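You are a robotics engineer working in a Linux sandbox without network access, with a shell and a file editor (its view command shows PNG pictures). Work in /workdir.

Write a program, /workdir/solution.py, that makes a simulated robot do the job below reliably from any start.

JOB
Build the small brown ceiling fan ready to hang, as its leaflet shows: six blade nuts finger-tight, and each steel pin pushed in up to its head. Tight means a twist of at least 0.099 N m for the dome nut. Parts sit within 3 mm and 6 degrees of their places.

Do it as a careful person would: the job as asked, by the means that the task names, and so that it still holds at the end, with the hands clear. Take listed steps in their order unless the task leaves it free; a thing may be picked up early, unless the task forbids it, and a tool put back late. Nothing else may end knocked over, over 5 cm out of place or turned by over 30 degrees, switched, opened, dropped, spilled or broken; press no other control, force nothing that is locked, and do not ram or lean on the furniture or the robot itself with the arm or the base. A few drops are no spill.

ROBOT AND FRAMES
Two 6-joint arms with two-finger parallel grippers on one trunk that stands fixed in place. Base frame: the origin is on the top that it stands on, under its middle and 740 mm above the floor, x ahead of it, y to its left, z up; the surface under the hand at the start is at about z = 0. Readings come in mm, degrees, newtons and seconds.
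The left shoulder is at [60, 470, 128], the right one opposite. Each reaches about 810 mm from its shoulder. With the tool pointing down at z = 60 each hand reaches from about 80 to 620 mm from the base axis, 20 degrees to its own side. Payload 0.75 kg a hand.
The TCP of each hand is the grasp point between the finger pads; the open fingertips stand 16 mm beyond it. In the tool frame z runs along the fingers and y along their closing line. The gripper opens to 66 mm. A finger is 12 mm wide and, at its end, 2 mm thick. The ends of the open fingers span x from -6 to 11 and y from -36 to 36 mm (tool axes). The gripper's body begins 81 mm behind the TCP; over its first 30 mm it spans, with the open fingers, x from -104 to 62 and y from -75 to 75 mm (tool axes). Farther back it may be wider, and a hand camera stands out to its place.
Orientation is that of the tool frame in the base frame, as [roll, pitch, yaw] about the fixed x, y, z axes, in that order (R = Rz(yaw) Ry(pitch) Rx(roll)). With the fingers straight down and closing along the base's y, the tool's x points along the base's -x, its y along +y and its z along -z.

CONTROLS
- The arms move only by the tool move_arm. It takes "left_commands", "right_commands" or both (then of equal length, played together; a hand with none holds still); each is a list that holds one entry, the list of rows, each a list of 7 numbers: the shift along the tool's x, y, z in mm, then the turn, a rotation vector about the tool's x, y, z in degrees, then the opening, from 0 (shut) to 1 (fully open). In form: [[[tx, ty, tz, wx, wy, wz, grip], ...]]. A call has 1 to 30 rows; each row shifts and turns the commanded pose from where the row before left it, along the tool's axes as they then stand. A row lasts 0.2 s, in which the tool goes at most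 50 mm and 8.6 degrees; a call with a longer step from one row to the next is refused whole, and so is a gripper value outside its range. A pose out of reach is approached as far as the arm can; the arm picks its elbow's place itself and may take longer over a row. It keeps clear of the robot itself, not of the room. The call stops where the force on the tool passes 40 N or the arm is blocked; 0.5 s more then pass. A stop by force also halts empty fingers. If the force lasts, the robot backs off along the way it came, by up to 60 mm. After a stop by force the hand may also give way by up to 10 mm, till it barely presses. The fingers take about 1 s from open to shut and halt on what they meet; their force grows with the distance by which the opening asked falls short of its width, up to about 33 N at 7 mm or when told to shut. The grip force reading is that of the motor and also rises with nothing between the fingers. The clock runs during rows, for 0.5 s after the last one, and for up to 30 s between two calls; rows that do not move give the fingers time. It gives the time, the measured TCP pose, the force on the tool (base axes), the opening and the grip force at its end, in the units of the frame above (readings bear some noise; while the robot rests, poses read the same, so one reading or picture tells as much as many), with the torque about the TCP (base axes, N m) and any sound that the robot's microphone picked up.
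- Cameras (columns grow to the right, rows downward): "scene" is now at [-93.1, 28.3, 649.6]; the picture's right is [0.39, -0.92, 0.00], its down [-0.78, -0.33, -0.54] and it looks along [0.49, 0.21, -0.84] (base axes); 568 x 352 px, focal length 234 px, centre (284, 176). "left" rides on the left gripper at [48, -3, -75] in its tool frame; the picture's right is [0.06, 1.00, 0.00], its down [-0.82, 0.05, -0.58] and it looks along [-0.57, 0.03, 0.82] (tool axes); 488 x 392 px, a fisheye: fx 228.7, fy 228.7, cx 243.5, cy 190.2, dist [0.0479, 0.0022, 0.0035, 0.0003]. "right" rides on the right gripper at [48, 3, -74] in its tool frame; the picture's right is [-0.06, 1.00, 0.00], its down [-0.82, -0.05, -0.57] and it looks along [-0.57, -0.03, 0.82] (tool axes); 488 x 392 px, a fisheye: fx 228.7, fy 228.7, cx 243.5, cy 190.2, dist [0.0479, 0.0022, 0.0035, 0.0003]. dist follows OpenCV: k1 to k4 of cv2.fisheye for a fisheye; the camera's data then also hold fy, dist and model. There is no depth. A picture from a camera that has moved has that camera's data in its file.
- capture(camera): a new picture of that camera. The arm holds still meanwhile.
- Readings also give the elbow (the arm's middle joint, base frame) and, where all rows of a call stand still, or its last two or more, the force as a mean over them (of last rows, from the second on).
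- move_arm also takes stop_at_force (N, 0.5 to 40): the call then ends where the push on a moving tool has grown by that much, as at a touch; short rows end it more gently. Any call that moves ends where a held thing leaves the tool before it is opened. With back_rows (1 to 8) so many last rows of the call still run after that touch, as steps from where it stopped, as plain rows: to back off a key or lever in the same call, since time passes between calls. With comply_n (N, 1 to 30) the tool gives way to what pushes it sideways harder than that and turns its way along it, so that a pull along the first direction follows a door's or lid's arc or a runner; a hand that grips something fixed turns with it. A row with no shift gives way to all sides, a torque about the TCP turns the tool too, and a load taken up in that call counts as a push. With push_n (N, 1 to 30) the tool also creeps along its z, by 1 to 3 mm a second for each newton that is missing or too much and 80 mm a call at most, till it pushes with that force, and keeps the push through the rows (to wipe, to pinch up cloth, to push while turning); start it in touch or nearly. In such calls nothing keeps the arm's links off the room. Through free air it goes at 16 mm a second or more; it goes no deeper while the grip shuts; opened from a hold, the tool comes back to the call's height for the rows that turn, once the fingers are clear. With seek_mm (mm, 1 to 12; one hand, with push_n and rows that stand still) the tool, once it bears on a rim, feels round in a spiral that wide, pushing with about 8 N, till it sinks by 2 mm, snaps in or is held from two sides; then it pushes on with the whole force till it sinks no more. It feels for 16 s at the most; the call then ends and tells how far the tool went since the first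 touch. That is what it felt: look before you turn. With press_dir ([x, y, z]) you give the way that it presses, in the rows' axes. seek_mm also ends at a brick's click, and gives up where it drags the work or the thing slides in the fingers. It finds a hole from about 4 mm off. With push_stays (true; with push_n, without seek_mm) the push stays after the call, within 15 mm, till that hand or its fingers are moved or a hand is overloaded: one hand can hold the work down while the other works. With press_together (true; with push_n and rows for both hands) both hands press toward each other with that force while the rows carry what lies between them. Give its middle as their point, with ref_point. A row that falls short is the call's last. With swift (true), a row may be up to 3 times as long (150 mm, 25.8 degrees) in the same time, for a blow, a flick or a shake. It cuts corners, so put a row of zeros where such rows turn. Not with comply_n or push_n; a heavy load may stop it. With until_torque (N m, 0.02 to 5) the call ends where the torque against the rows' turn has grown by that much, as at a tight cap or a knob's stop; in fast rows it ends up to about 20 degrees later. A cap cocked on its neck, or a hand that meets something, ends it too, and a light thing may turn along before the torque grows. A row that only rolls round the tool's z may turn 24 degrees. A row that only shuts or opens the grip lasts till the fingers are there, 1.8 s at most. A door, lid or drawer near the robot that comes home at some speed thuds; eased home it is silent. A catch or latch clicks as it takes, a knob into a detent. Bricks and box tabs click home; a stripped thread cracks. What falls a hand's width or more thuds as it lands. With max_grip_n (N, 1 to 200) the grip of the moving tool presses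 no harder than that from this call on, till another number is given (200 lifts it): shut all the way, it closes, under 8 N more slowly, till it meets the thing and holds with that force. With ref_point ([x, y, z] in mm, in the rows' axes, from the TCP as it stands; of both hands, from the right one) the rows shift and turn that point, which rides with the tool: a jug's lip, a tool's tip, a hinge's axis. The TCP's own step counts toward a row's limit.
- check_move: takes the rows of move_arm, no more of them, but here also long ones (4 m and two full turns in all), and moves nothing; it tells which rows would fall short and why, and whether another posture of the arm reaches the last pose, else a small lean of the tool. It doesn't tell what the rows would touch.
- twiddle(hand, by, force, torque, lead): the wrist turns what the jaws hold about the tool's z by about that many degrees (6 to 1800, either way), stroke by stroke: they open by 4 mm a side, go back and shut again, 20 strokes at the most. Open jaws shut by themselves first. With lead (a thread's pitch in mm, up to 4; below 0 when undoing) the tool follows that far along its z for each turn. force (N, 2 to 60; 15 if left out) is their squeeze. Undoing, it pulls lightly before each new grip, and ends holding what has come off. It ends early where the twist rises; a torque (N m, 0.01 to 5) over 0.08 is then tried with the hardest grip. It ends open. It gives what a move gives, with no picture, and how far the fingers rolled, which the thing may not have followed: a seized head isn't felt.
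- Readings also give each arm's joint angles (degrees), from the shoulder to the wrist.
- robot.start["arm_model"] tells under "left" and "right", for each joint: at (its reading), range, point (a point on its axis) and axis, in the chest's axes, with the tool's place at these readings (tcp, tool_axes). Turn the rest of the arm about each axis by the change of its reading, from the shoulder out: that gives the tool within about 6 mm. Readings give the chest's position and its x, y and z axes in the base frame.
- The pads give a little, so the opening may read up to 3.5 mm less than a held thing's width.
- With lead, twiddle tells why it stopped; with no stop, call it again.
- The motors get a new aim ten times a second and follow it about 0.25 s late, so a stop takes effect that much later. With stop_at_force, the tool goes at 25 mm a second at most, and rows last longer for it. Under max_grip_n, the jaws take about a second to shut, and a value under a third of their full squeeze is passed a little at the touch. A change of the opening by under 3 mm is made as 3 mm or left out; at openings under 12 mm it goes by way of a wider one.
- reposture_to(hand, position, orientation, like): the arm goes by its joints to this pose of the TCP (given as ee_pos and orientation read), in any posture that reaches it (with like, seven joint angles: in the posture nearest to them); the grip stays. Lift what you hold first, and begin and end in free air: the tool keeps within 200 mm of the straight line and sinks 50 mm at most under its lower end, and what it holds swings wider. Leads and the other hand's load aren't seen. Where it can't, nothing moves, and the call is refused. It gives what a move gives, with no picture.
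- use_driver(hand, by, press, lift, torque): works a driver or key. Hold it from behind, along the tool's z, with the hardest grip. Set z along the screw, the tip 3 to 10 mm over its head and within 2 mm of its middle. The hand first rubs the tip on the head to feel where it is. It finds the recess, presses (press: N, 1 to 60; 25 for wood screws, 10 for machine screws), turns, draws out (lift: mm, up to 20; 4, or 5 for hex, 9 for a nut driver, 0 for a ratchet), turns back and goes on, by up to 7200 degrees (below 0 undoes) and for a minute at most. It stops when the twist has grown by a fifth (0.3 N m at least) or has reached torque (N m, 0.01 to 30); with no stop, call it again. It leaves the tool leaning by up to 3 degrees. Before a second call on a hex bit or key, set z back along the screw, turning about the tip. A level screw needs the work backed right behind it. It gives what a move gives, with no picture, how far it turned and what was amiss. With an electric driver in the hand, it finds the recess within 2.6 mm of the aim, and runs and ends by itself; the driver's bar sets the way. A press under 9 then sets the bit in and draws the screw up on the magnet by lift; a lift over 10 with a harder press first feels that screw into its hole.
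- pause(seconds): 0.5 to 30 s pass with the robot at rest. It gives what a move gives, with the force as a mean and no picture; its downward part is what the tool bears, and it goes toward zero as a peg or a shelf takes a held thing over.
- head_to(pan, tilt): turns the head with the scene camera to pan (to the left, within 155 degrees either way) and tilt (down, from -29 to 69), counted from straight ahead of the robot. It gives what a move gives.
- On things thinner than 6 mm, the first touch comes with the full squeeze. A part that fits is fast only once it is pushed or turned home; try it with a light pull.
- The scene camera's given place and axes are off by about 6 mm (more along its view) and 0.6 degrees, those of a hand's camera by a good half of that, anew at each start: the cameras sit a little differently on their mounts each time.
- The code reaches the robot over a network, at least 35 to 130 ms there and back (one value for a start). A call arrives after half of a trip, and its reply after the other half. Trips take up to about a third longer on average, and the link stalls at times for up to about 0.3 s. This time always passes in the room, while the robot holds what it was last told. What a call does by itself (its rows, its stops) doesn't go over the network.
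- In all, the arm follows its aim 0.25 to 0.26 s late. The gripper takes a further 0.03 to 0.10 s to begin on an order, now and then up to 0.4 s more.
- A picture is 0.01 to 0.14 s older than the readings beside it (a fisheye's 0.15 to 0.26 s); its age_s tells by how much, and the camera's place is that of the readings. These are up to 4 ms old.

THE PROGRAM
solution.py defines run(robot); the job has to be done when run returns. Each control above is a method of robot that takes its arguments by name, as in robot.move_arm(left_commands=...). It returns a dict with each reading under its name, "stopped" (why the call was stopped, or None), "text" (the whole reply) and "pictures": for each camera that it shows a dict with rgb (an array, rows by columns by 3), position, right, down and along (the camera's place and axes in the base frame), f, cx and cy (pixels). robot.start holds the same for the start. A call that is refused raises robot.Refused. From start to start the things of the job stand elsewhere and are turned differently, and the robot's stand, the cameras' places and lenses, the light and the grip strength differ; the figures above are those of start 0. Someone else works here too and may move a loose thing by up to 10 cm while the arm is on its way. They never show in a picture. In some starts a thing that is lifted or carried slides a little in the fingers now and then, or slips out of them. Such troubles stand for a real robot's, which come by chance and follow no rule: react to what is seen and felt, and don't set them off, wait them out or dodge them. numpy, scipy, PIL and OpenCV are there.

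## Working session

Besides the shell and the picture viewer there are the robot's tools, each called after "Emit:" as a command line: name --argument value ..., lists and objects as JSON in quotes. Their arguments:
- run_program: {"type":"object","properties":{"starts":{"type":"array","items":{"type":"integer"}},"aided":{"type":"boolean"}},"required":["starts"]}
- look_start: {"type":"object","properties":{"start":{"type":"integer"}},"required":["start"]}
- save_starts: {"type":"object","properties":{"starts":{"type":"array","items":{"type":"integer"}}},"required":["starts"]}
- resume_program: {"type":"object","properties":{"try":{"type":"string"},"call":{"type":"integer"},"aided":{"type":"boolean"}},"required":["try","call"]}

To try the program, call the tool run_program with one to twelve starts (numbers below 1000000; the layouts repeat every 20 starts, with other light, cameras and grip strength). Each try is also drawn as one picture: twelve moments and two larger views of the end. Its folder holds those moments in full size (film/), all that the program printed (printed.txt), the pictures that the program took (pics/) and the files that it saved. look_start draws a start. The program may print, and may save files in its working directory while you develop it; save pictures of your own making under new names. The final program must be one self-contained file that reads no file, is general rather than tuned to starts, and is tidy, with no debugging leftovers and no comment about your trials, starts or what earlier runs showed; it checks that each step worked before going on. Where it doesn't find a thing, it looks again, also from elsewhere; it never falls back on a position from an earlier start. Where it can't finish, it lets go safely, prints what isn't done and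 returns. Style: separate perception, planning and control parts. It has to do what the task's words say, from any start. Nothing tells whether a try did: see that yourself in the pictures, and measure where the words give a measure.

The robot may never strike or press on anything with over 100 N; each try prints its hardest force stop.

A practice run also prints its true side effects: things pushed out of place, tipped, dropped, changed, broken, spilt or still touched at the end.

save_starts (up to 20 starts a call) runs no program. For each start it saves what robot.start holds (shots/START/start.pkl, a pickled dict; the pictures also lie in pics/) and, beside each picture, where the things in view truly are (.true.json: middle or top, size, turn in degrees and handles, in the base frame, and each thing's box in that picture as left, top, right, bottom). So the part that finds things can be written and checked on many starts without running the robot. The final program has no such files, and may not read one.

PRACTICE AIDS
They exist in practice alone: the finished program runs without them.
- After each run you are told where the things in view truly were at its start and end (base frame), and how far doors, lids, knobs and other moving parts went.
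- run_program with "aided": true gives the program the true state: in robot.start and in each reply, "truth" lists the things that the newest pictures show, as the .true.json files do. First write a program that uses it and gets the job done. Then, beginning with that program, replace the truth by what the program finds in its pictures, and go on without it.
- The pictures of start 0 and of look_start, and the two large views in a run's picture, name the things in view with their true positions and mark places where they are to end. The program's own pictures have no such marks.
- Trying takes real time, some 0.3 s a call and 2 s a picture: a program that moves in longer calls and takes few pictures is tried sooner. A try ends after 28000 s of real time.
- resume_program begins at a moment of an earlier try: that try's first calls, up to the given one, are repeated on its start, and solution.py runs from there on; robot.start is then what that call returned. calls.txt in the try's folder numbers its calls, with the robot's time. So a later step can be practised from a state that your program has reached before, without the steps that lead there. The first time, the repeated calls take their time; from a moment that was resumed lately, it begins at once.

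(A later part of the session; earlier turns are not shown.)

```bash
cd /workdir; cat src/h_control.py src/g_grasps.py
```

```text
# ======================================================================================
# Control of one arm
# ======================================================================================

class Arm:
    """Moves an arm by its calibrated pose, and takes its pictures.

    Weight and friction hold each joint until its aim is some way ahead of it. The arm keeps that lead in its commands,
    on the side toward which the joint is to go. What its model lacks, as under a load, it learns as a bias.
    """

    FRICTION, FRICTION_PER_NM = np.array([0.14, 0.22, 0.42, 0.15, 0.21, 0.18]), np.array([0, 0.06, 0, 0, 0, 0])
    SAG, SAG_PER_NM = np.array([0, 0.18, 0, 0, 0, 0]), np.array([0, 0.09, 0.1, 0.6, 0.33, 0])
    SCATTER, WRIST_STIFFNESS = 0.14, 0.135

    def __init__(self, robot, side):
        self.robot, self.side = robot, side
        self.chain = Chain(robot.start, side)
        picture = robot.start["pictures"][side]
        self.calibration = Calibration(self.chain, inv(read_pose(robot.start, side)) @ given_pose(picture))
        self.planner = Planner(self.calibration)
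        self.tint = View(picture, given_pose(picture)).table_colour()
        self.grip = 1.0
        self.carry(None)
        self.note(robot.start)
        self.guess_aim()
        self.home = self.q.copy()

    def carry(self, hold):
        self.hold, self.bias = hold, np.zeros(6)
        self.doubt = np.full(6, 0.1 if hold is None else 0.5 if hold.thing.kind is ROD else 0.15) ** 2

    def note(self, reply):
        self.reply = reply
        joints = self.chain.angles(reply[self.side + "_joint angles"])
        self.q = self.chain.solve(read_pose(reply, self.side), joints)
        if self.q is None:
            self.q = joints
        self.width = reply[self.side + "_gripper_width"]

    @property
    def tool(self):
        return self.calibration.tool(self.q)

    @property
    def at_home(self):
        return np.abs(self.q - self.home).max() < 5

    def lead(self, q, sides=0):
        loads = self.chain.loads(q)
        friction = self.FRICTION + self.FRICTION_PER_NM * np.abs(loads)
        return sides * friction - self.SAG - self.SAG_PER_NM * loads + self.bias

    def guess_aim(self):
        """The robot has set the aim itself, to where the arm was."""
        self.aim, self.sure = self.q + np.clip(0, self.lead(self.q, -1), self.lead(self.q, 1)), False

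    def fix_aim(self):
        """Give the guessed aim as a pose, so that the steps of later rows add to a known one."""
        T = self.chain.tool(self.aim)
        angles = Rotation.from_matrix(T[:3, :3]).as_euler("xyz", degrees=True)
        with contextlib.suppress(self.robot.Refused):
            self.note(self.robot.reposture_to(hand=self.side, position=T[:3, 3].tolist(), orientation=angles.tolist(),
                                              like=self.chain.readings(self.aim)))
            self.sure = not self.reply["stopped"]

    def view_of(self, picture, q, width):
        tool = self.calibration.tool(q)
        view = View(picture, tool @ self.calibration.mount(), self.tint)
        view.mask_fingers(tool, width)
        view.shot = picture, q, width
        return view

    def look(self):
        return self.view_of(self.robot.capture(camera=self.side)["pictures"][self.side], self.q, self.width)

    def send(self, aims, rest=2, **options):
        """Command the aims in turn, one row each; tells whether the arm was stopped on the way."""
        rows, ends, last = [], [], self.chain.tool(self.aim)
        for aim in list(aims) + [aims[-1] if len(aims) else self.aim] * rest:
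            goal = self.chain.tool(aim)
            step = difference(last, goal)
            n = int(max(np.linalg.norm(step[:3]) / 48, np.linalg.norm(step[3:]) / 8.4)) + 1
            parts = [blend(last, goal, k / n) for k in range(n + 1)]
            rows += [[*map(float, difference(a, b)), float(self.grip)] for a, b in zip(parts, parts[1:])]
            ends += [aim] * n
            last = goal
        for k in range(0, len(rows), 30):
            self.note(self.robot.move_arm(**{self.side + "_commands": [rows[k:k + 30]]}, **options))
            self.aim = ends[k:k + 30][-1]
            if self.reply["stopped"] or any("out of reach" in key for key in self.reply):
                self.guess_aim()
                return True
        return False

    def follow(self, path, rest=1, touching=False, **options):
        """Go through postures. Unless the hand may be touching something, a stop is a trouble."""
        path = np.vstack([self.q, path])
        spans = np.ptp(path, axis=0)
        due, sides, aims = path[0], np.zeros(6), []
        for q in path[1:]:
            moving = (np.abs(q - due) > 0.02) & (spans > 0.12)
            sides = np.where(moving, np.sign(q - due), sides)
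            if not aims:
                aims.append(due + self.lead(due, sides))
            due = np.where(moving, q, due)
            aims.append(due + self.lead(due, sides))
        stopped = self.send(aims, rest, **options)
        if stopped and not touching:
            raise Trouble(f"the {self.side} arm was stopped: {self.reply['stopped'] or 'out of reach'}")
        if not touching:
            self.learn(due - self.q, spans)
        return stopped

    def learn(self, short, spans):
        """Adjust the bias of the joints that moved by how far they fell short."""
        moved_, noise = spans > 0.25, (1.2 * self.SCATTER) ** 2
        self.doubt = self.doubt + 0.02 ** 2 + min(0.002 * spans.max(), 0.1) ** 2
        self.doubt = np.where(moved_, np.maximum(self.doubt, short ** 2 / 6 - noise), self.doubt)
        gain = moved_ * self.doubt / (self.doubt + noise)
        self.bias, self.doubt = np.clip(self.bias + gain * short, -1.5, 1.5), (1 - gain) * self.doubt

    def travel(self, route):
        if not self.sure:
            self.fix_aim()
        for a, b in zip(route, route[1:]):
            tools = [self.chain.tool(q) for q in np.linspace(a, b, 9)]
            steps = np.array([difference(A, B) for A, B in zip(tools, tools[1:])])
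            rows = 8 * max(np.linalg.norm(steps[:, :3], axis=1).max() / 40,
                           np.linalg.norm(steps[:, 3:], axis=1).max() / 7.8)
            self.follow([a + (b - a) * s for s in eased(rows)], rest=1 if b is route[-1] else 0)

    def postures(self, goal, step):
        start, q, path = self.tool, self.q, []
        for s in eased(max(distance(start, goal) / step, np.linalg.norm(difference(start, goal)[3:]) / 4)):
            q = self.calibration.solve(blend(start, goal, s), q)
            if q is None:
                raise Trouble("a pose is out of reach")
            path.append(q)
        return path

    def line(self, goal, step=12.0, **options):
        return self.follow(self.postures(goal, step), **options)

    def settle(self, goal, point, away, within=0.5, slack=0.7, tries=7):
        """Bring a point that rides with the tool to its place, with some slack along the way away from it."""
        weights = np.diag([1, 1, 1, 0.8, 0.8, 0.5])
        weights[:3, :3] -= slack * np.outer(unit(away), unit(away))

        def miss(q):
            T = self.calibration.tool(q)
            return weights @ np.r_[apply(goal, point) - apply(T, point), rotvec(goal[:3, :3] @ T[:3, :3].T)]

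        for k in range(tries):
            error = miss(self.q)
            off = np.linalg.norm(error[:3])
            if off < within * (1 + 0.15 * k) and np.linalg.norm(error[3:]) < 0.4 + within:
                break
            if k > 1 and off > 3.5:
                raise Trouble(f"the {self.side} hand is held back")
            J = np.array([(error - miss(self.q + step)) / 0.01 for step in 0.01 * np.eye(6)]).T
            self.follow([self.q + self.cheapest_step(J, error)])
        return np.linalg.norm(miss(self.q)[:3])

    def cheapest_step(self, J, error):
        """The joints' step against an error. A joint stays put if its friction would add more error than it saves."""
        best = (np.inf, None)
        for chosen in list(itertools.product((False, True), repeat=6))[1:]:
            k, step = np.array(chosen), np.zeros(6)
            step[k] = np.linalg.solve(J[:, k].T @ J[:, k] + 0.01 * np.eye(k.sum()), J[:, k].T @ error)
            cost = ((error - J @ step) ** 2).sum() + ((J[:, k] * self.SCATTER) ** 2).sum()
            best = min(best, (cost, step), key=lambda pair: pair[0])
        return best[1]

    def relax(self):
        """Stop pressing: aim at where the arm is."""
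        self.send([self.q + self.lead(self.q)], rest=0)

    def roll(self, angle, width=None, rate=24.0, rest=0, **options):
        """Turn the last joint alone, after setting the fingers. Tells whether it was stopped."""
        rows, n = [], int(abs(angle) / rate) + 1
        if width is not None:
            self.grip = width / FULL_OPENING
            rows.append([0.0] * 6 + [self.grip])
        rows += [[0.0] * 5 + [float(angle / n), self.grip]] * n + [[0.0] * 6 + [self.grip]] * rest
        self.note(self.robot.move_arm(**{self.side + "_commands": [rows]}, **options))
        self.aim = self.aim + angle * np.eye(6)[5]
        if self.reply["stopped"]:
            self.guess_aim()
        return bool(self.reply["stopped"])

    @property
    def twist(self):
        """The torque with which the last joint drives, friction included, in N m."""
        return self.WRIST_STIFFNESS * (self.aim[5] - self.q[5])

    def open_to(self, width, **options):
        self.grip = float(np.clip(width / FULL_OPENING, 0, 1))
        self.send([], rest=1, **options)
        return self.width


def eased(rows):
    """Fractions of a way, one for each row, that start and end gently."""
    n = int(np.ceil(rows))
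    speeds = np.ones(max(n, 1)) if n < 4 else np.r_[0.35, 0.7, np.ones(n - 2), 0.65, 0.3]
    return np.cumsum(speeds) / speeds.sum()


# ======================================================================================
# Planning: how to hold a part so that it can be taken at one place and left at another
# ======================================================================================

APPROACH = 45.0
SQUEEZE = {NUT: 10, REEL: 15}
PINCHED, PINCH_WIDE, PINCH_EDGE = 37.5, FULL_OPENING - 10, 4.0


class Grasp:
    """A way to hold a part whose width between the pads is known.

    The tool has a yaw and a lean in the part's frame, and the point lies depth beyond its TCP and pad along its x.
    A grasp that does not mount is good for moving the part on the table only.
    """

    def __init__(self, point, yaw, lean, depth, width, cost, mounts=True, pad=4.0, slack=12.0):
        self.point, self.T = point, pose(point, pointing(yaw, lean)) @ shift(-pad, 0, -depth)
        self.width, self.opening, self.cost, self.mounts = width, width + slack, cost, mounts


def tips_over(height, lean):
    """The height of the fingertips' middle when their lower corner is at that height."""
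    return height + 5.2 * abs(np.sin(np.radians(lean)))


def both_ways(*leans):
    return [sign * lean for lean in leans for sign in (1, -1)]


GRASPS = {
    BLADE: [Grasp((50, 0, tips_over(3, lean)), yaw, lean, 16, 21, abs(lean) / 30 + yaw / 180, yaw == 0, slack=16)
            for yaw in (0, 180) for lean in [0] + both_ways(10, 20, 30)],
    NUT: [Grasp((0, 0, 1.8), 0, 0, 16, 13, 0, pad=0)]
    + [Grasp((0, 0, tips_over(1.2, lean)), 0, lean, 14.5, 14.2, 0.3 + abs(lean) / 100, False, slack=7)
       for lean in (10, 20, 25, 30, 35, 42, 49, 55, -20, -35)],
    ROD: [Grasp((0, 0, 170), 90, lean, 6, 20, abs(lean - 12) / 40) for lean in (0, 12, 24)],
    PIN: [Grasp((1.5, 0, -5), 0, lean, 16, 12.5, cost, slack=10) for lean, cost in ((120, 0), (126, 0), (133, 1))],
    BELL: [Grasp((0, 0, 60.5), 0, lean, 9, 34, abs(lean - 60) / 40 if lean > 0 else 0.8)
           for lean in (52, 60, 68, -48, -56)]
    + [Grasp((0, 0, tips_over(54, lean)), 0, lean, 16, 34, 0.3, False) for lean in (0, 25)],
    RING: [Grasp((0, 0, 8), 0, lean, 13, 36, abs(lean - 54) / 40) for lean in (44, 50, 54, 57)]
    + [Grasp((0, 0, tips_over(1.5, lean)), 0, lean, 16, 36, 0.3, False) for lean in (0, 25, -25)],
    CUP: [Grasp((8 * np.sign(lean), side * 42, 44), 0, lean, 16, 4, abs(lean - 45) / 40 if lean > 0 else 0.8, slack=12)
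          for side in (-1, 1) for lean in (35, 45, 55, -40)]
    + [Grasp((0, 42, 41), 0, 0, 16, 4, 0.3, False, slack=12)],
    SHACKLE: [Grasp((0, 0, 50), 0, lean, 9, 28, abs(lean - 35) / 40, abs(lean) > 15)
              for lean in (0, 25, 35, 45, 55, -25, -40)],
    REEL: [Grasp((0, 0, 0), 0, lean, 11, 30, abs(lean - 55) / 80) for lean in (45, 55, 65, -46, -60)],
}


class Place:
    """A pose at which a part is taken or left; turns about its z by the period do as well (0: by any angle).

    The way leads out of a fit, in the room's axes. A part that lies free has none.
    """

    def __init__(self, T, period, way=None):
        self.T, self.period, self.way = T, period, way


class Stance:
    """A grasp at a place: the poses of part and tool, the way out for the two, and the way back for the hand alone."""

    def __init__(self, grasp, T, way, back, cost):
        self.grasp, self.T, self.tool, self.way, self.back, self.cost = grasp, T, T @ grasp.T, way, back, cost


def reachable_stances(planner, kind, place, grasp, near):
    points, margins = hand_skin(grasp.opening)
    step = 5 if kind is NUT and not grasp.mounts else place.period or 15
    for flip, angle in itertools.product((0, 180) if kind is REEL else (0,), np.arange(0, 360, step)):
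        T = place.T @ turn(x=flip) @ turn(z=angle)
        tool = T @ grasp.T
        roll = abs(angle_between(tool[:3, 1], EZ) - 90)
        if tool[2, 2] > 0 or place.way is None and roll > 8 or (apply(tool, points)[:, 2] - margins).min() < -1.5:
            continue
        up, rear = APPROACH * EZ, -APPROACH * tool[:3, 2]
        ways = [(up, rear), (up, up), (3 * EZ + rear, rear)] if place.way is None else [(place.way, rear)]
        for rank, (way, back) in enumerate(ways[:1 if tool[2, 2] < -0.999 else 3]):
            postures = [planner.posture(moved(tool, step)) for step in (0 * way, way, back)]
            if all(q is not None for q in postures):
                cost = np.mean([planner.strain(q) for q in postures]) * 2 + planner.length(postures[0], near) / 1500
                yield Stance(grasp, T, way, back, cost + roll / 30 + 0.3 * rank)


def best_stance(planner, kind, places, grasp, obstacles, near, carrying=True):
    """The cheapest stance with a free way for the open hand and for the loaded one, or None."""
    best, load = None, apply(inv(grasp.T), kind.skin)
    options = [s for place in places for s in reachable_stances(planner, kind, place, grasp, near)]
    for s in sorted(options, key=lambda s: s.cost):
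        if best and s.cost >= best.cost:
            break
        away = moved(s.tool, s.way)
        gap = planner.least_gap([s.tool, moved(s.tool, s.back)], obstacles, grasp.opening)
        if gap >= 0:
            gap = min(gap, planner.least_gap([s.tool, away], obstacles, grasp.width))
        loaded = [blend(s.tool, away, 0.2), away] if places[0].way is None and kind is not ROD else [away]
        if gap >= 0 and (not carrying or planner.least_gap(loaded, obstacles, grasp.width, load) >= 0):
            s.cost += 2 * ramp(gap, 8, 0) ** 2
            best = s if best is None or s.cost < best.cost else best
    return best


def plan_transfer(planner, kind, start, ends, obstacles, near):
    """The stances in which to take a part and to leave it at one of the ends, or None."""
    best, least = None, np.inf
    for grasp in sorted(GRASPS[kind], key=lambda g: g.cost):
        if grasp.cost + 0.5 < least and (grasp.mounts or ends[0].way is None):
            first = best_stance(planner, kind, [start], grasp, obstacles, near)
            last = first and best_stance(planner, kind, ends, grasp, obstacles, planner.posture(first.tool))
            if last and grasp.cost + first.cost + last.cost < least:
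                best, least = (first, last), grasp.cost + first.cost + last.cost
    return best


def can_take(planner, thing, obstacles, near):
    place = Place(thing.T, thing.kind.period)
    return any(best_stance(planner, thing.kind, [place], grasp, obstacles, near) for grasp in GRASPS[thing.kind])


def pinching(bore, attitude, edge, width):
    """The tool's pose with its fingertips' edge that far from a bore's line, centred on a width from its far end."""
    return bore @ pose((0, width / 2 - 14, 0), pointing(*attitude)) @ shift(-4.4, 0, -FINGERTIP - edge)


def pinch_attitude(planner, bore, obstacles):
    """The yaw and lean in which to pinch a pin, with the camera looking down on it if that can be had."""
    costs = {}
    for attitude in [(180, -lean) for lean in (25, 35, 45, 55)] + [(0, lean) for lean in (0, 15, 30, 40, 50)]:
        tools = [pinching(bore, attitude, PINCH_EDGE + back, PINCH_WIDE) for back in (0, APPROACH)]
        gap = min(planner.least_gap(tools, obstacles, FULL_OPENING),
                  planner.least_gap([pinching(bore, attitude, PINCH_EDGE, PINCHED)], obstacles, PINCHED + 18))
        if gap >= 0:
            strain = sum(planner.strain(planner.posture(tool)) for tool in tools)
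            costs[attitude] = strain + abs(attitude[1] + 35) / 100 + ramp(gap, 4, 0)
    if not costs:
        raise Trouble("the pin cannot be reached to press it home")
    return min(costs, key=costs.get)


def free_spots(kind, lumps, near, area=(90, 560, -160, 515), cell=5.0):
    """Places at which a part may be laid down, the roomiest first."""
    low = np.array(area[::2])
    grid = np.ones(((np.array(area[1::2]) - low) / cell).astype(int)[::-1], np.uint8)
    grid[[0, -1]] = grid[:, [0, -1]] = 0
    for lump, T in lumps:
        if apply(T, lump.corners)[:, 2].min() < 130:
            blank(grid, (apply(T, lump.corners)[:, :2] - low) / cell, 1)
    clearance = cell * cv2.distanceTransform(grid, cv2.DIST_L2, 5)
    rest = next((T for T, _, holder in RESTS[kind] if not holder), None)
    if rest is None:
        return
    points = brick(np.arange(area[0], area[1], 10), np.arange(area[2], area[3], 10), [0])
    period = kind.period if kind.period > 60 or tilt_of(rest) > 45 else 0
    yaws, scores = (0, -25, 25, -50, 50, -90, 90) if period else (0,), []
    for yaw in yaws:
        outline = thinned(apply(turn(z=yaw) @ rest, kind.skin)[:, :2], 12)
        gaps = lookup(clearance, (points[:, None, :2] + outline - low) / cell).min(1)
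        score = np.minimum(gaps, 60) - np.linalg.norm(points[:, :2] - near[:2], axis=1) / 25 - abs(yaw) / 10
        scores.append(np.where(gaps > 10, score, -np.inf))
    scores = np.array(scores)
    while np.isfinite(scores.max()):
        i, k = np.unravel_index(scores.argmax(), scores.shape)
        yield Place(pose(points[k]) @ turn(z=yaws[i]) @ rest, period)
        scores[i, np.linalg.norm(points - points[k], axis=1) < 35] = -np.inf


class Joint:
    """How a part goes onto its host. The seat, the way out of it and the peek are in the host's frame.

    The two begin to hold each other at that depth along the way, with the tip of the part leading. At the peek the
    camera sees both. The play is the covariance of the seated part's pose, and the side, a yaw and a lean of the
    tool, is the one from which the result is best checked.
    """

    def __init__(self, kind, host, seat, period, depth, peek, play, way=EZ, tip=0.0, side=None):
        self.kind, self.host, self.seat, self.period, self.depth = kind, host, seat, period, depth
        self.peek, self.play, self.way, self.tip, self.side = np.array(peek, float), play, way, tip * EZ, side

    def place(self, host, reach=None):
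        """Where the part is carried to, with the way to the height of the peek, or by that reach."""
        short = self.depth - 4 if self.kind is NUT else 0
        return Place(host.T @ moved(self.seat, short * self.way), self.period,
                     (reach or self.peek @ self.way - short) * host.T[:3, :3] @ self.way)


def blade_joint(seat):
    play = spread([0.6, 0.6, 0.6, 1, 5, 1], shift(x=14), np.eye(4))
    return Joint(BLADE, MOTOR, seat, 360, STUD_TOP - DECK, seat[:3, :3] @ (-28, 0, 30), play)


def nut_joint(seat, side):
    seat = seat @ shift(0, side * STUD_SIDE, PLATE)
    return Joint(NUT, MOTOR, seat, 0, STUD_TOP - DECK - PLATE, 34 * EZ, spread([0.3, 0.3, 0.5, 1, 1, 20]))


def socket_joint(kind, host, z, side):
    play = spread([0.3, 0.3, 0.2, 0.6, 0.6, 3], shift(z=14), np.eye(4))
    return Joint(kind, host, shift(z=z), 180, 28, 44 * EZ, play, side=side)


def sleeve_joint(kind, z, bore=0.0):
    play = spread([0.7, 0.7, 0.3, 1, 1, 0.1])
    return Joint(kind, ROD, shift(z=z), 0, ROD_LENGTH - z - bore, (ROD_LENGTH - z + 16) * EZ, play, tip=bore)


def pin_joint(host, z):
    play = spread([0.3, 0.3, 0.5, 1.5, 1.5, 0.1])
    return Joint(PIN, host, shift(0, 14, z) @ turn(x=90), 0, PIN_LENGTH, (0, 52, -5), play, EY, PIN_LENGTH, (0, 45))


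BLADE_JOINTS = [(blade_joint(seat), [nut_joint(seat, side) for side in (-1, 1)]) for seat in stud_pairs()]
HANGER_JOINTS = [
    socket_joint(ROD, MOTOR, COLLAR, (-90, 45)), pin_joint(ROD, ROD_HOLES[0]),
    sleeve_joint(BELL, -13, 49), sleeve_joint(RING, 53), sleeve_joint(CUP, 65),
    socket_joint(SHACKLE, ROD, ROD_HOLES[1] - SHACKLE_HOLES[0], (-90, 45)), pin_joint(SHACKLE, SHACKLE_HOLES[0]),
    Joint(REEL, SHACKLE, shift(z=SHACKLE_HOLES[1]) @ turn(x=90), 0, 26, 42 * EZ, spread([0.4, 0.4, 0.7, 1, 1, 0.1])),
    pin_joint(SHACKLE, SHACKLE_HOLES[1])]
```

```bash
cd /workdir; cat dev/harness.py dev/x_split.py; ls runs/029_start21 | head -50; ls -la runs/029_start21/*.txt
```

```text
# ---------------- development harness (not part of the final program) ----------------
import pickle as _pk, time as _tm, os as _os, traceback as _tb
np.set_printoptions(precision=2, suppress=True, linewidth=200)
_G = globals()
import builtins as _bi
_LOG = [None]
def print(*a, **k):
    k.pop('flush', None)
    _bi.print(*a, **k, file=_LOG[0], flush=True)
JOINTS = [j for joint, nuts in BLADE_JOINTS for j in (joint, *nuts)] + HANGER_JOINTS
class _P(_pk.Pickler):
    def persistent_id(s, o):
        if isinstance(o, Kind): return ('g', [k for k, v in _G.items() if v is o][0])
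        if isinstance(o, type) and _G.get(o.__name__) is o and o.__module__ == Kind.__module__: return ('g', o.__name__)
        if isinstance(o, (Recorder, Replayer)): return ('robot', 0)
        if isinstance(o, Joint): return ('joint', JOINTS.index(o))
    def reducer_override(s, o):
        if not isinstance(o, type) and type(o).__module__ == Kind.__module__ and _G.get(type(o).__name__) is type(o):
            d = dict(o.__dict__)
            return object.__new__, (type(o),), d
        return NotImplemented
def _load(f, robot):
    class U(_pk.Unpickler):
        def persistent_load(s, p):
            if p[0] == 'lump': return [v for k, v in RESTS.items() if k.name == p[1]][0][p[2]][2][0]
            if p[0] == 'joint': return JOINTS[p[1]]
            return robot if p[0] == 'robot' else _G[p[1]]
    return U(open(f, 'rb')).load()
def _strip(r):
    r = dict(r)
    if r.get('pictures'): r['pictures'] = {c: {k: v for k, v in p.items() if k != 'rgb'} for c, p in r['pictures'].items()}
    return r
class Recorder:
    live = True
    def __init__(s, robot, n=0):
        s.r, s.start, s.Refused, s.n, s.log, s.wall = robot, robot.start, robot.Refused, n, {}, {}
        s.log['start'] = robot.start; s.truth = robot.start.get('truth'); s.t = 0
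    def __getattr__(s, name):
        def call(**k):
            t = _tm.time()
            try: r = getattr(s.r, name)(**k)
            except s.Refused as e:
                print('REFUSED', name, e); raise
            s.n += 1; s.log[s.n] = (name, k, _strip(r)); s.wall[name] = s.wall.get(name, 0) + _tm.time() - t
            s.truth = r.get('truth', s.truth); s.t = r.get('t', s.t)
            extra = [l for l in r.get('text', '').split('\n') if not (l.startswith('stops so far') or l.startswith(('t:', 'left_', 'right_', 'chest', 'head pan', 'truth', 'left joints allow', 'right joints allow')))]
            if extra and name != 'capture': print('   #%d %s:' % (s.n, name), ' | '.join(extra)[:600])
            return r
        return call
    def save(s): _pk.dump(s.log, open('log.pkl', 'wb'))
class Replayer:
    live = False
    class Refused(Exception): pass
    def __init__(s, folder, n=0):
        s.f, s.n, s.log = folder, n, _pk.load(open(folder + '/log.pkl', 'rb')); s.start = s.log['start']; s.truth = None; s.t = 0; s.wall = {}
    def reply(s, n):
        r = dict(s.log[n][2])
        if r.get('pictures'):
            import glob
            caps = [k for k in s.log if k != 'start' and s.log[k][2].get('pictures')]
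            files = [f for f in sorted(glob.glob(s.f + '/pics/*.png'), key=lambda f: int(f.split('/')[-1].split('_')[0])) if '/000_' not in f]
            f = files[len(files) - len(caps) + caps.index(n)]
            r['pictures'] = {c: {**p, 'rgb': cv2.imread(f)[..., ::-1].copy()} for c, p in r['pictures'].items()}
        return r
    def __getattr__(s, name):
        def call(**k):
            if s.n + 1 not in s.log or s.log[s.n + 1][0] != name: raise EOFError('replay diverges at %d: %s' % (s.n + 1, name))
            s.n += 1; r = s.reply(s.n); s.truth = r.get('truth', s.truth); s.t = r.get('t', s.t)
            return r
        return call
    def save(s): pass
def checkpoint(job, name):
    R = job.robot
    print('== %s  call %d  t %.0f  cpu %.0f  wall' % (name, R.n, R.t, _tm.process_time()), {k: round(v) for k, v in R.wall.items()}, flush=True)
    if R.live: _P(open('ck_%03d.pkl' % R.n, 'wb')).dump(job); R.save()
    _sheets(R)
_fit0, _SHOTS, _ROBOT, TRACE = fit, [], [None], [True]
def fit(mesh, guesses, views, blockers=None, keep=2):
    import sys
    r = _fit0(mesh, guesses, views, blockers, keep)
    who = sys._getframe(1).f_code.co_name
    if who == 'fit_near_or_far': who = sys._getframe(2).f_code.co_name + ('+far' if keep == 3 else '')
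    if TRACE[0] and len(views) == 1 and hasattr(views[0], 'shot') and who not in ('detect', 'sight_landmark'):
        v, n = views[0], _ROBOT[0].n if _ROBOT[0] else 0
        g = guesses[0][0]; tool = v.T @ inv(_MOUNT[0]); p = tool @ shift(0, 0, 12)
        d = difference(p, r.T @ inv(g) @ p)
        text = '%s s%.2f n%d c%.2f' % (who, r.support, r.count, r.contrast)
        print('   #%d %s  moved(tool axes) %s' % (n, text, d))
        if not _SHOTS or _SHOTS[-1][0] is not v.rgb: _SHOTS.append([v.rgb, n, [], []])
        o = Outline(v, mesh, r.T, np.zeros((0, 3, 3)) if blockers is None else blockers, 1500)
        _SHOTS[-1][2].append(v.project(apply(r.T, o.local))); _SHOTS[-1][3].append(text)
    return r
_MOUNT = [pose((48, -3, -75), Rotation.from_matrix(np.array([[0.06, 1, 0], [-0.82, 0.05, -0.58], [-0.57, 0.03, 0.82]]).T).as_matrix())]
def _sheets(R, out='.'):
    while _SHOTS:
        part = _SHOTS[:12]; del _SHOTS[:12]; M = np.zeros((520 * -(-len(part) // 4), 2000, 3), np.uint8)
        for k, (rgb, n, pts, texts) in enumerate(part):
            s = 1.9; A = np.array([[-s, 0, 250 + s * 243], [0, -s, 260 + s * 125]])
            im = cv2.warpAffine(rgb[..., ::-1].copy(), A, (500, 520), flags=cv2.INTER_CUBIC)
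            for j, (P, t) in enumerate(zip(pts, texts)):
                col = [(0, 255, 0), (255, 255, 0), (255, 0, 255), (0, 0, 255)][j % 4]
                for p in P @ A[:, :2].T + A[:, 2]: cv2.circle(im, tuple(p.round().astype(int)), 0, col, -1)
                cv2.putText(im, '#%d %s' % (n, t), (3, 14 + 15 * j), 0, .45, col)
            M[k // 4 * 520:k // 4 * 520 + 520, k % 4 * 500:k % 4 * 500 + 500] = im
        cv2.imwrite('%s/dbg_%03d.jpg' % (out, part[0][1]), M, [1, 92])
def truth(job, name=None, low=-99):
    T = job.robot.truth or []
    for t in T:
        if (name is None or name in t['name']) and (t['centre'][2] > low): print('     truth', t['name'], t['centre'], 'yaw', t['yaw'], 'tilt', t['tilt'])
def state(arm, text=''):
    r = arm.reply; s = arm.side
    print('   @%d %s tool %s width %.1f gripF %.1f F %s Tq %s bias %s' % (_ROBOT[0].n, text, arm.tool[:3, 3], arm.width, r[s + '_grip_force'], r[s + '_wrist_force'], r[s + '_torque'], arm.bias))
_settle0 = Arm.settle
def _settle(self, *a, **k):
    n = _ROBOT[0].n if _ROBOT[0] else 0; r = _settle0(self, *a, **k)
    if _ROBOT[0]: print('   settle %d calls -> %.2f' % (_ROBOT[0].n - n, r))
    return r
Arm.settle = _settle
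_follow0, _FOL = Arm.follow, []
def _follow(self, path, rest=1, touching=False, **k):
    q0 = self.q.copy(); r = _follow0(self, path, rest, touching, **k)
    if self.robot.live:
        h = self.hold; _FOL.append((self.side, _ROBOT[0].n, q0, np.array(path)[-1], self.q.copy(), self.aim.copy(), self.bias.copy(), touching, self.sure, h and h.thing.kind.name))
    return r
Arm.follow = _follow
RESUME, LIMIT = None, 900
_rock0 = Assembly.see_rocking
def _rock(self, view, bore, *a):
    r = _rock0(self, view, bore, *a); print('   rocking', difference(bore, r)); truth(self, 'shackle' if bore[2, 3] > 200 else 'rod', 60); return r
Assembly.see_rocking = _rock
def _upgrade(job):
    for arm in (job.left, job.right):
        if not hasattr(arm, 'bias'): arm.carry(arm.hold); arm.sure = False
class Overtime(BaseException): pass
def _watchdog(seconds):
    import threading, ctypes, signal
    main = threading.get_ident()
    def bark():
        _tm.sleep(seconds); ctypes.pythonapi.PyThreadState_SetAsyncExc(ctypes.c_ulong(main), ctypes.py_object(Overtime)); _tm.sleep(90); _os._exit(3)
    threading.Thread(target=bark, daemon=True).start()
def run(robot):
    _watchdog(LIMIT)
    R = _ROBOT[0] = Recorder(robot, RESUME[1] if RESUME else 0); _LOG[0] = open('log.txt', 'w')
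    try:
        job = None
        if RESUME: job = _load('/workdir/runs/%s/ck_%03d.pkl' % RESUME, R); job.__class__ = Assembly; _upgrade(job)
        experiment(R, job)
    except (Exception, Overtime): print(_tb.format_exc()); _bi.print(_tb.format_exc()[-300:])
    finally: _sheets(R); R.save(); _pk.dump(_FOL, open('follow.pkl', 'wb')); print('maxrss', __import__('resource').getrusage(0).ru_maxrss // 1024, 'calls', R.n, 't', R.t, 'cpu', round(_tm.process_time()), {k: round(v) for k, v in R.wall.items()})
_detect0 = detect
def detect(kind, *a, **k):
    r = _detect0(kind, *a, **k)
    if _LOG[0]: print('detect', kind.name, ' '.join('(%d,%d)m%.2f' % (*apply(f.T, kind.middle)[:2], f.merit) for f in r))
    return r

def _name(a):
    if isinstance(a, Joint): return '%s#%d' % (a.kind.name, JOINTS.index(a))
    if isinstance(a, Thing): return '%s(%d,%d,%d)' % (a.kind.name, *a.middle)
    if isinstance(a, Kind): return a.name
    if isinstance(a, Arm): return a.side
    if isinstance(a, Stance): return 'lean%d/h%d' % (angle_between(a.tool[:3, 2], -EZ), heading(-a.tool[:3, 0]))
    if isinstance(a, (bool, np.bool_)): return str(a)
    if isinstance(a, (int, float)): return '%.2f' % a
    if isinstance(a, np.ndarray) and a.ndim == 1: return str(a)
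    if isinstance(a, tuple): return ' '.join(map(_name, a))
    return ''
def _trace(cls, name, after=None):
    f0 = getattr(cls, name)
    def f(self, *a, **k):
        if not _LOG[0]: return f0(self, *a, **k)
        print('> %s %s  @%d' % (name, _name(a), _ROBOT[0].n))
        r = f0(self, *a, **k)
        if _name(r): print('< %s %s' % (name, _name(r)))
        if after: after(self, *a)
        return r
    setattr(cls, name, f)
def _after_mount(job, joint):
    truth(job, joint.kind.name.split()[-1], 60); checkpoint(job, 'done ' + _name(joint))
def _after_take(job, arm, thing, stance):
    state(arm, 'held'); print('     hold', difference(PADS, arm.hold.T @ stance.grasp.T @ PADS)); truth(job, thing.kind.name.split()[-1], thing.middle[2] - 15)
for _n in 'put align insert insert_pin pinch press_home set_nut reseat inspect measure park search start_nut sight_nut run_down tighten check_blade withdraw find_holes call_right_arm'.split(): _trace(Assembly, _n)
_trace(Assembly, 'advance', lambda job, arm, *a: state(arm))
_trace(Assembly, 'take', _after_take); _trace(Assembly, 'mount', _after_mount); _trace(Assembly, 'screw_on', _after_mount)

LIMIT = 1700
def experiment(R, job):
    job = Assembly(R)
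    job.survey(); job.choose_berth()
    checkpoint(job, 'surveyed')
    if int(_os.getcwd().split('start')[-1]) % 2:
        job.open_joints = []
        for joint in HANGER_JOINTS: job.persist(job.mount, joint, tries=3)
    else:
        job.fix_blade(*BLADE_JOINTS[0])
        job.persist(job.clear_for, BLADE_JOINTS[1][0], tries=3)
        job.persist(job.mount, BLADE_JOINTS[1][0], tries=3)
    job.finish()
calls.txt
ck_043.pkl
ck_081.pkl
ck_236.pkl
ck_270.pkl
ck_296.pkl
ck_321.pkl
ck_349.pkl
ck_429.pkl
ck_690.pkl
dbg_051.jpg
dbg_083.jpg
dbg_153.jpg
dbg_240.jpg
dbg_272.jpg
dbg_298.jpg
dbg_324.jpg
dbg_351.jpg
dbg_392.jpg
dbg_434.jpg
dbg_487.jpg
dbg_563.jpg
dbg_629.jpg
dbg_682.jpg
dbg_692.jpg
dbg_742.jpg
film
film.png
follow.pkl
log.pkl
log.txt
pics
printed.txt
solution.py
-rw-r--r-- 1 agent agent 15336 Jan  1  1970 runs/029_start21/calls.txt
-rw-r--r-- 1 agent agent 58519 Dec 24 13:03 runs/029_start21/log.txt
-rw-r--r-- 1 agent agent   301 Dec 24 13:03 runs/029_start21/printed.txt
```

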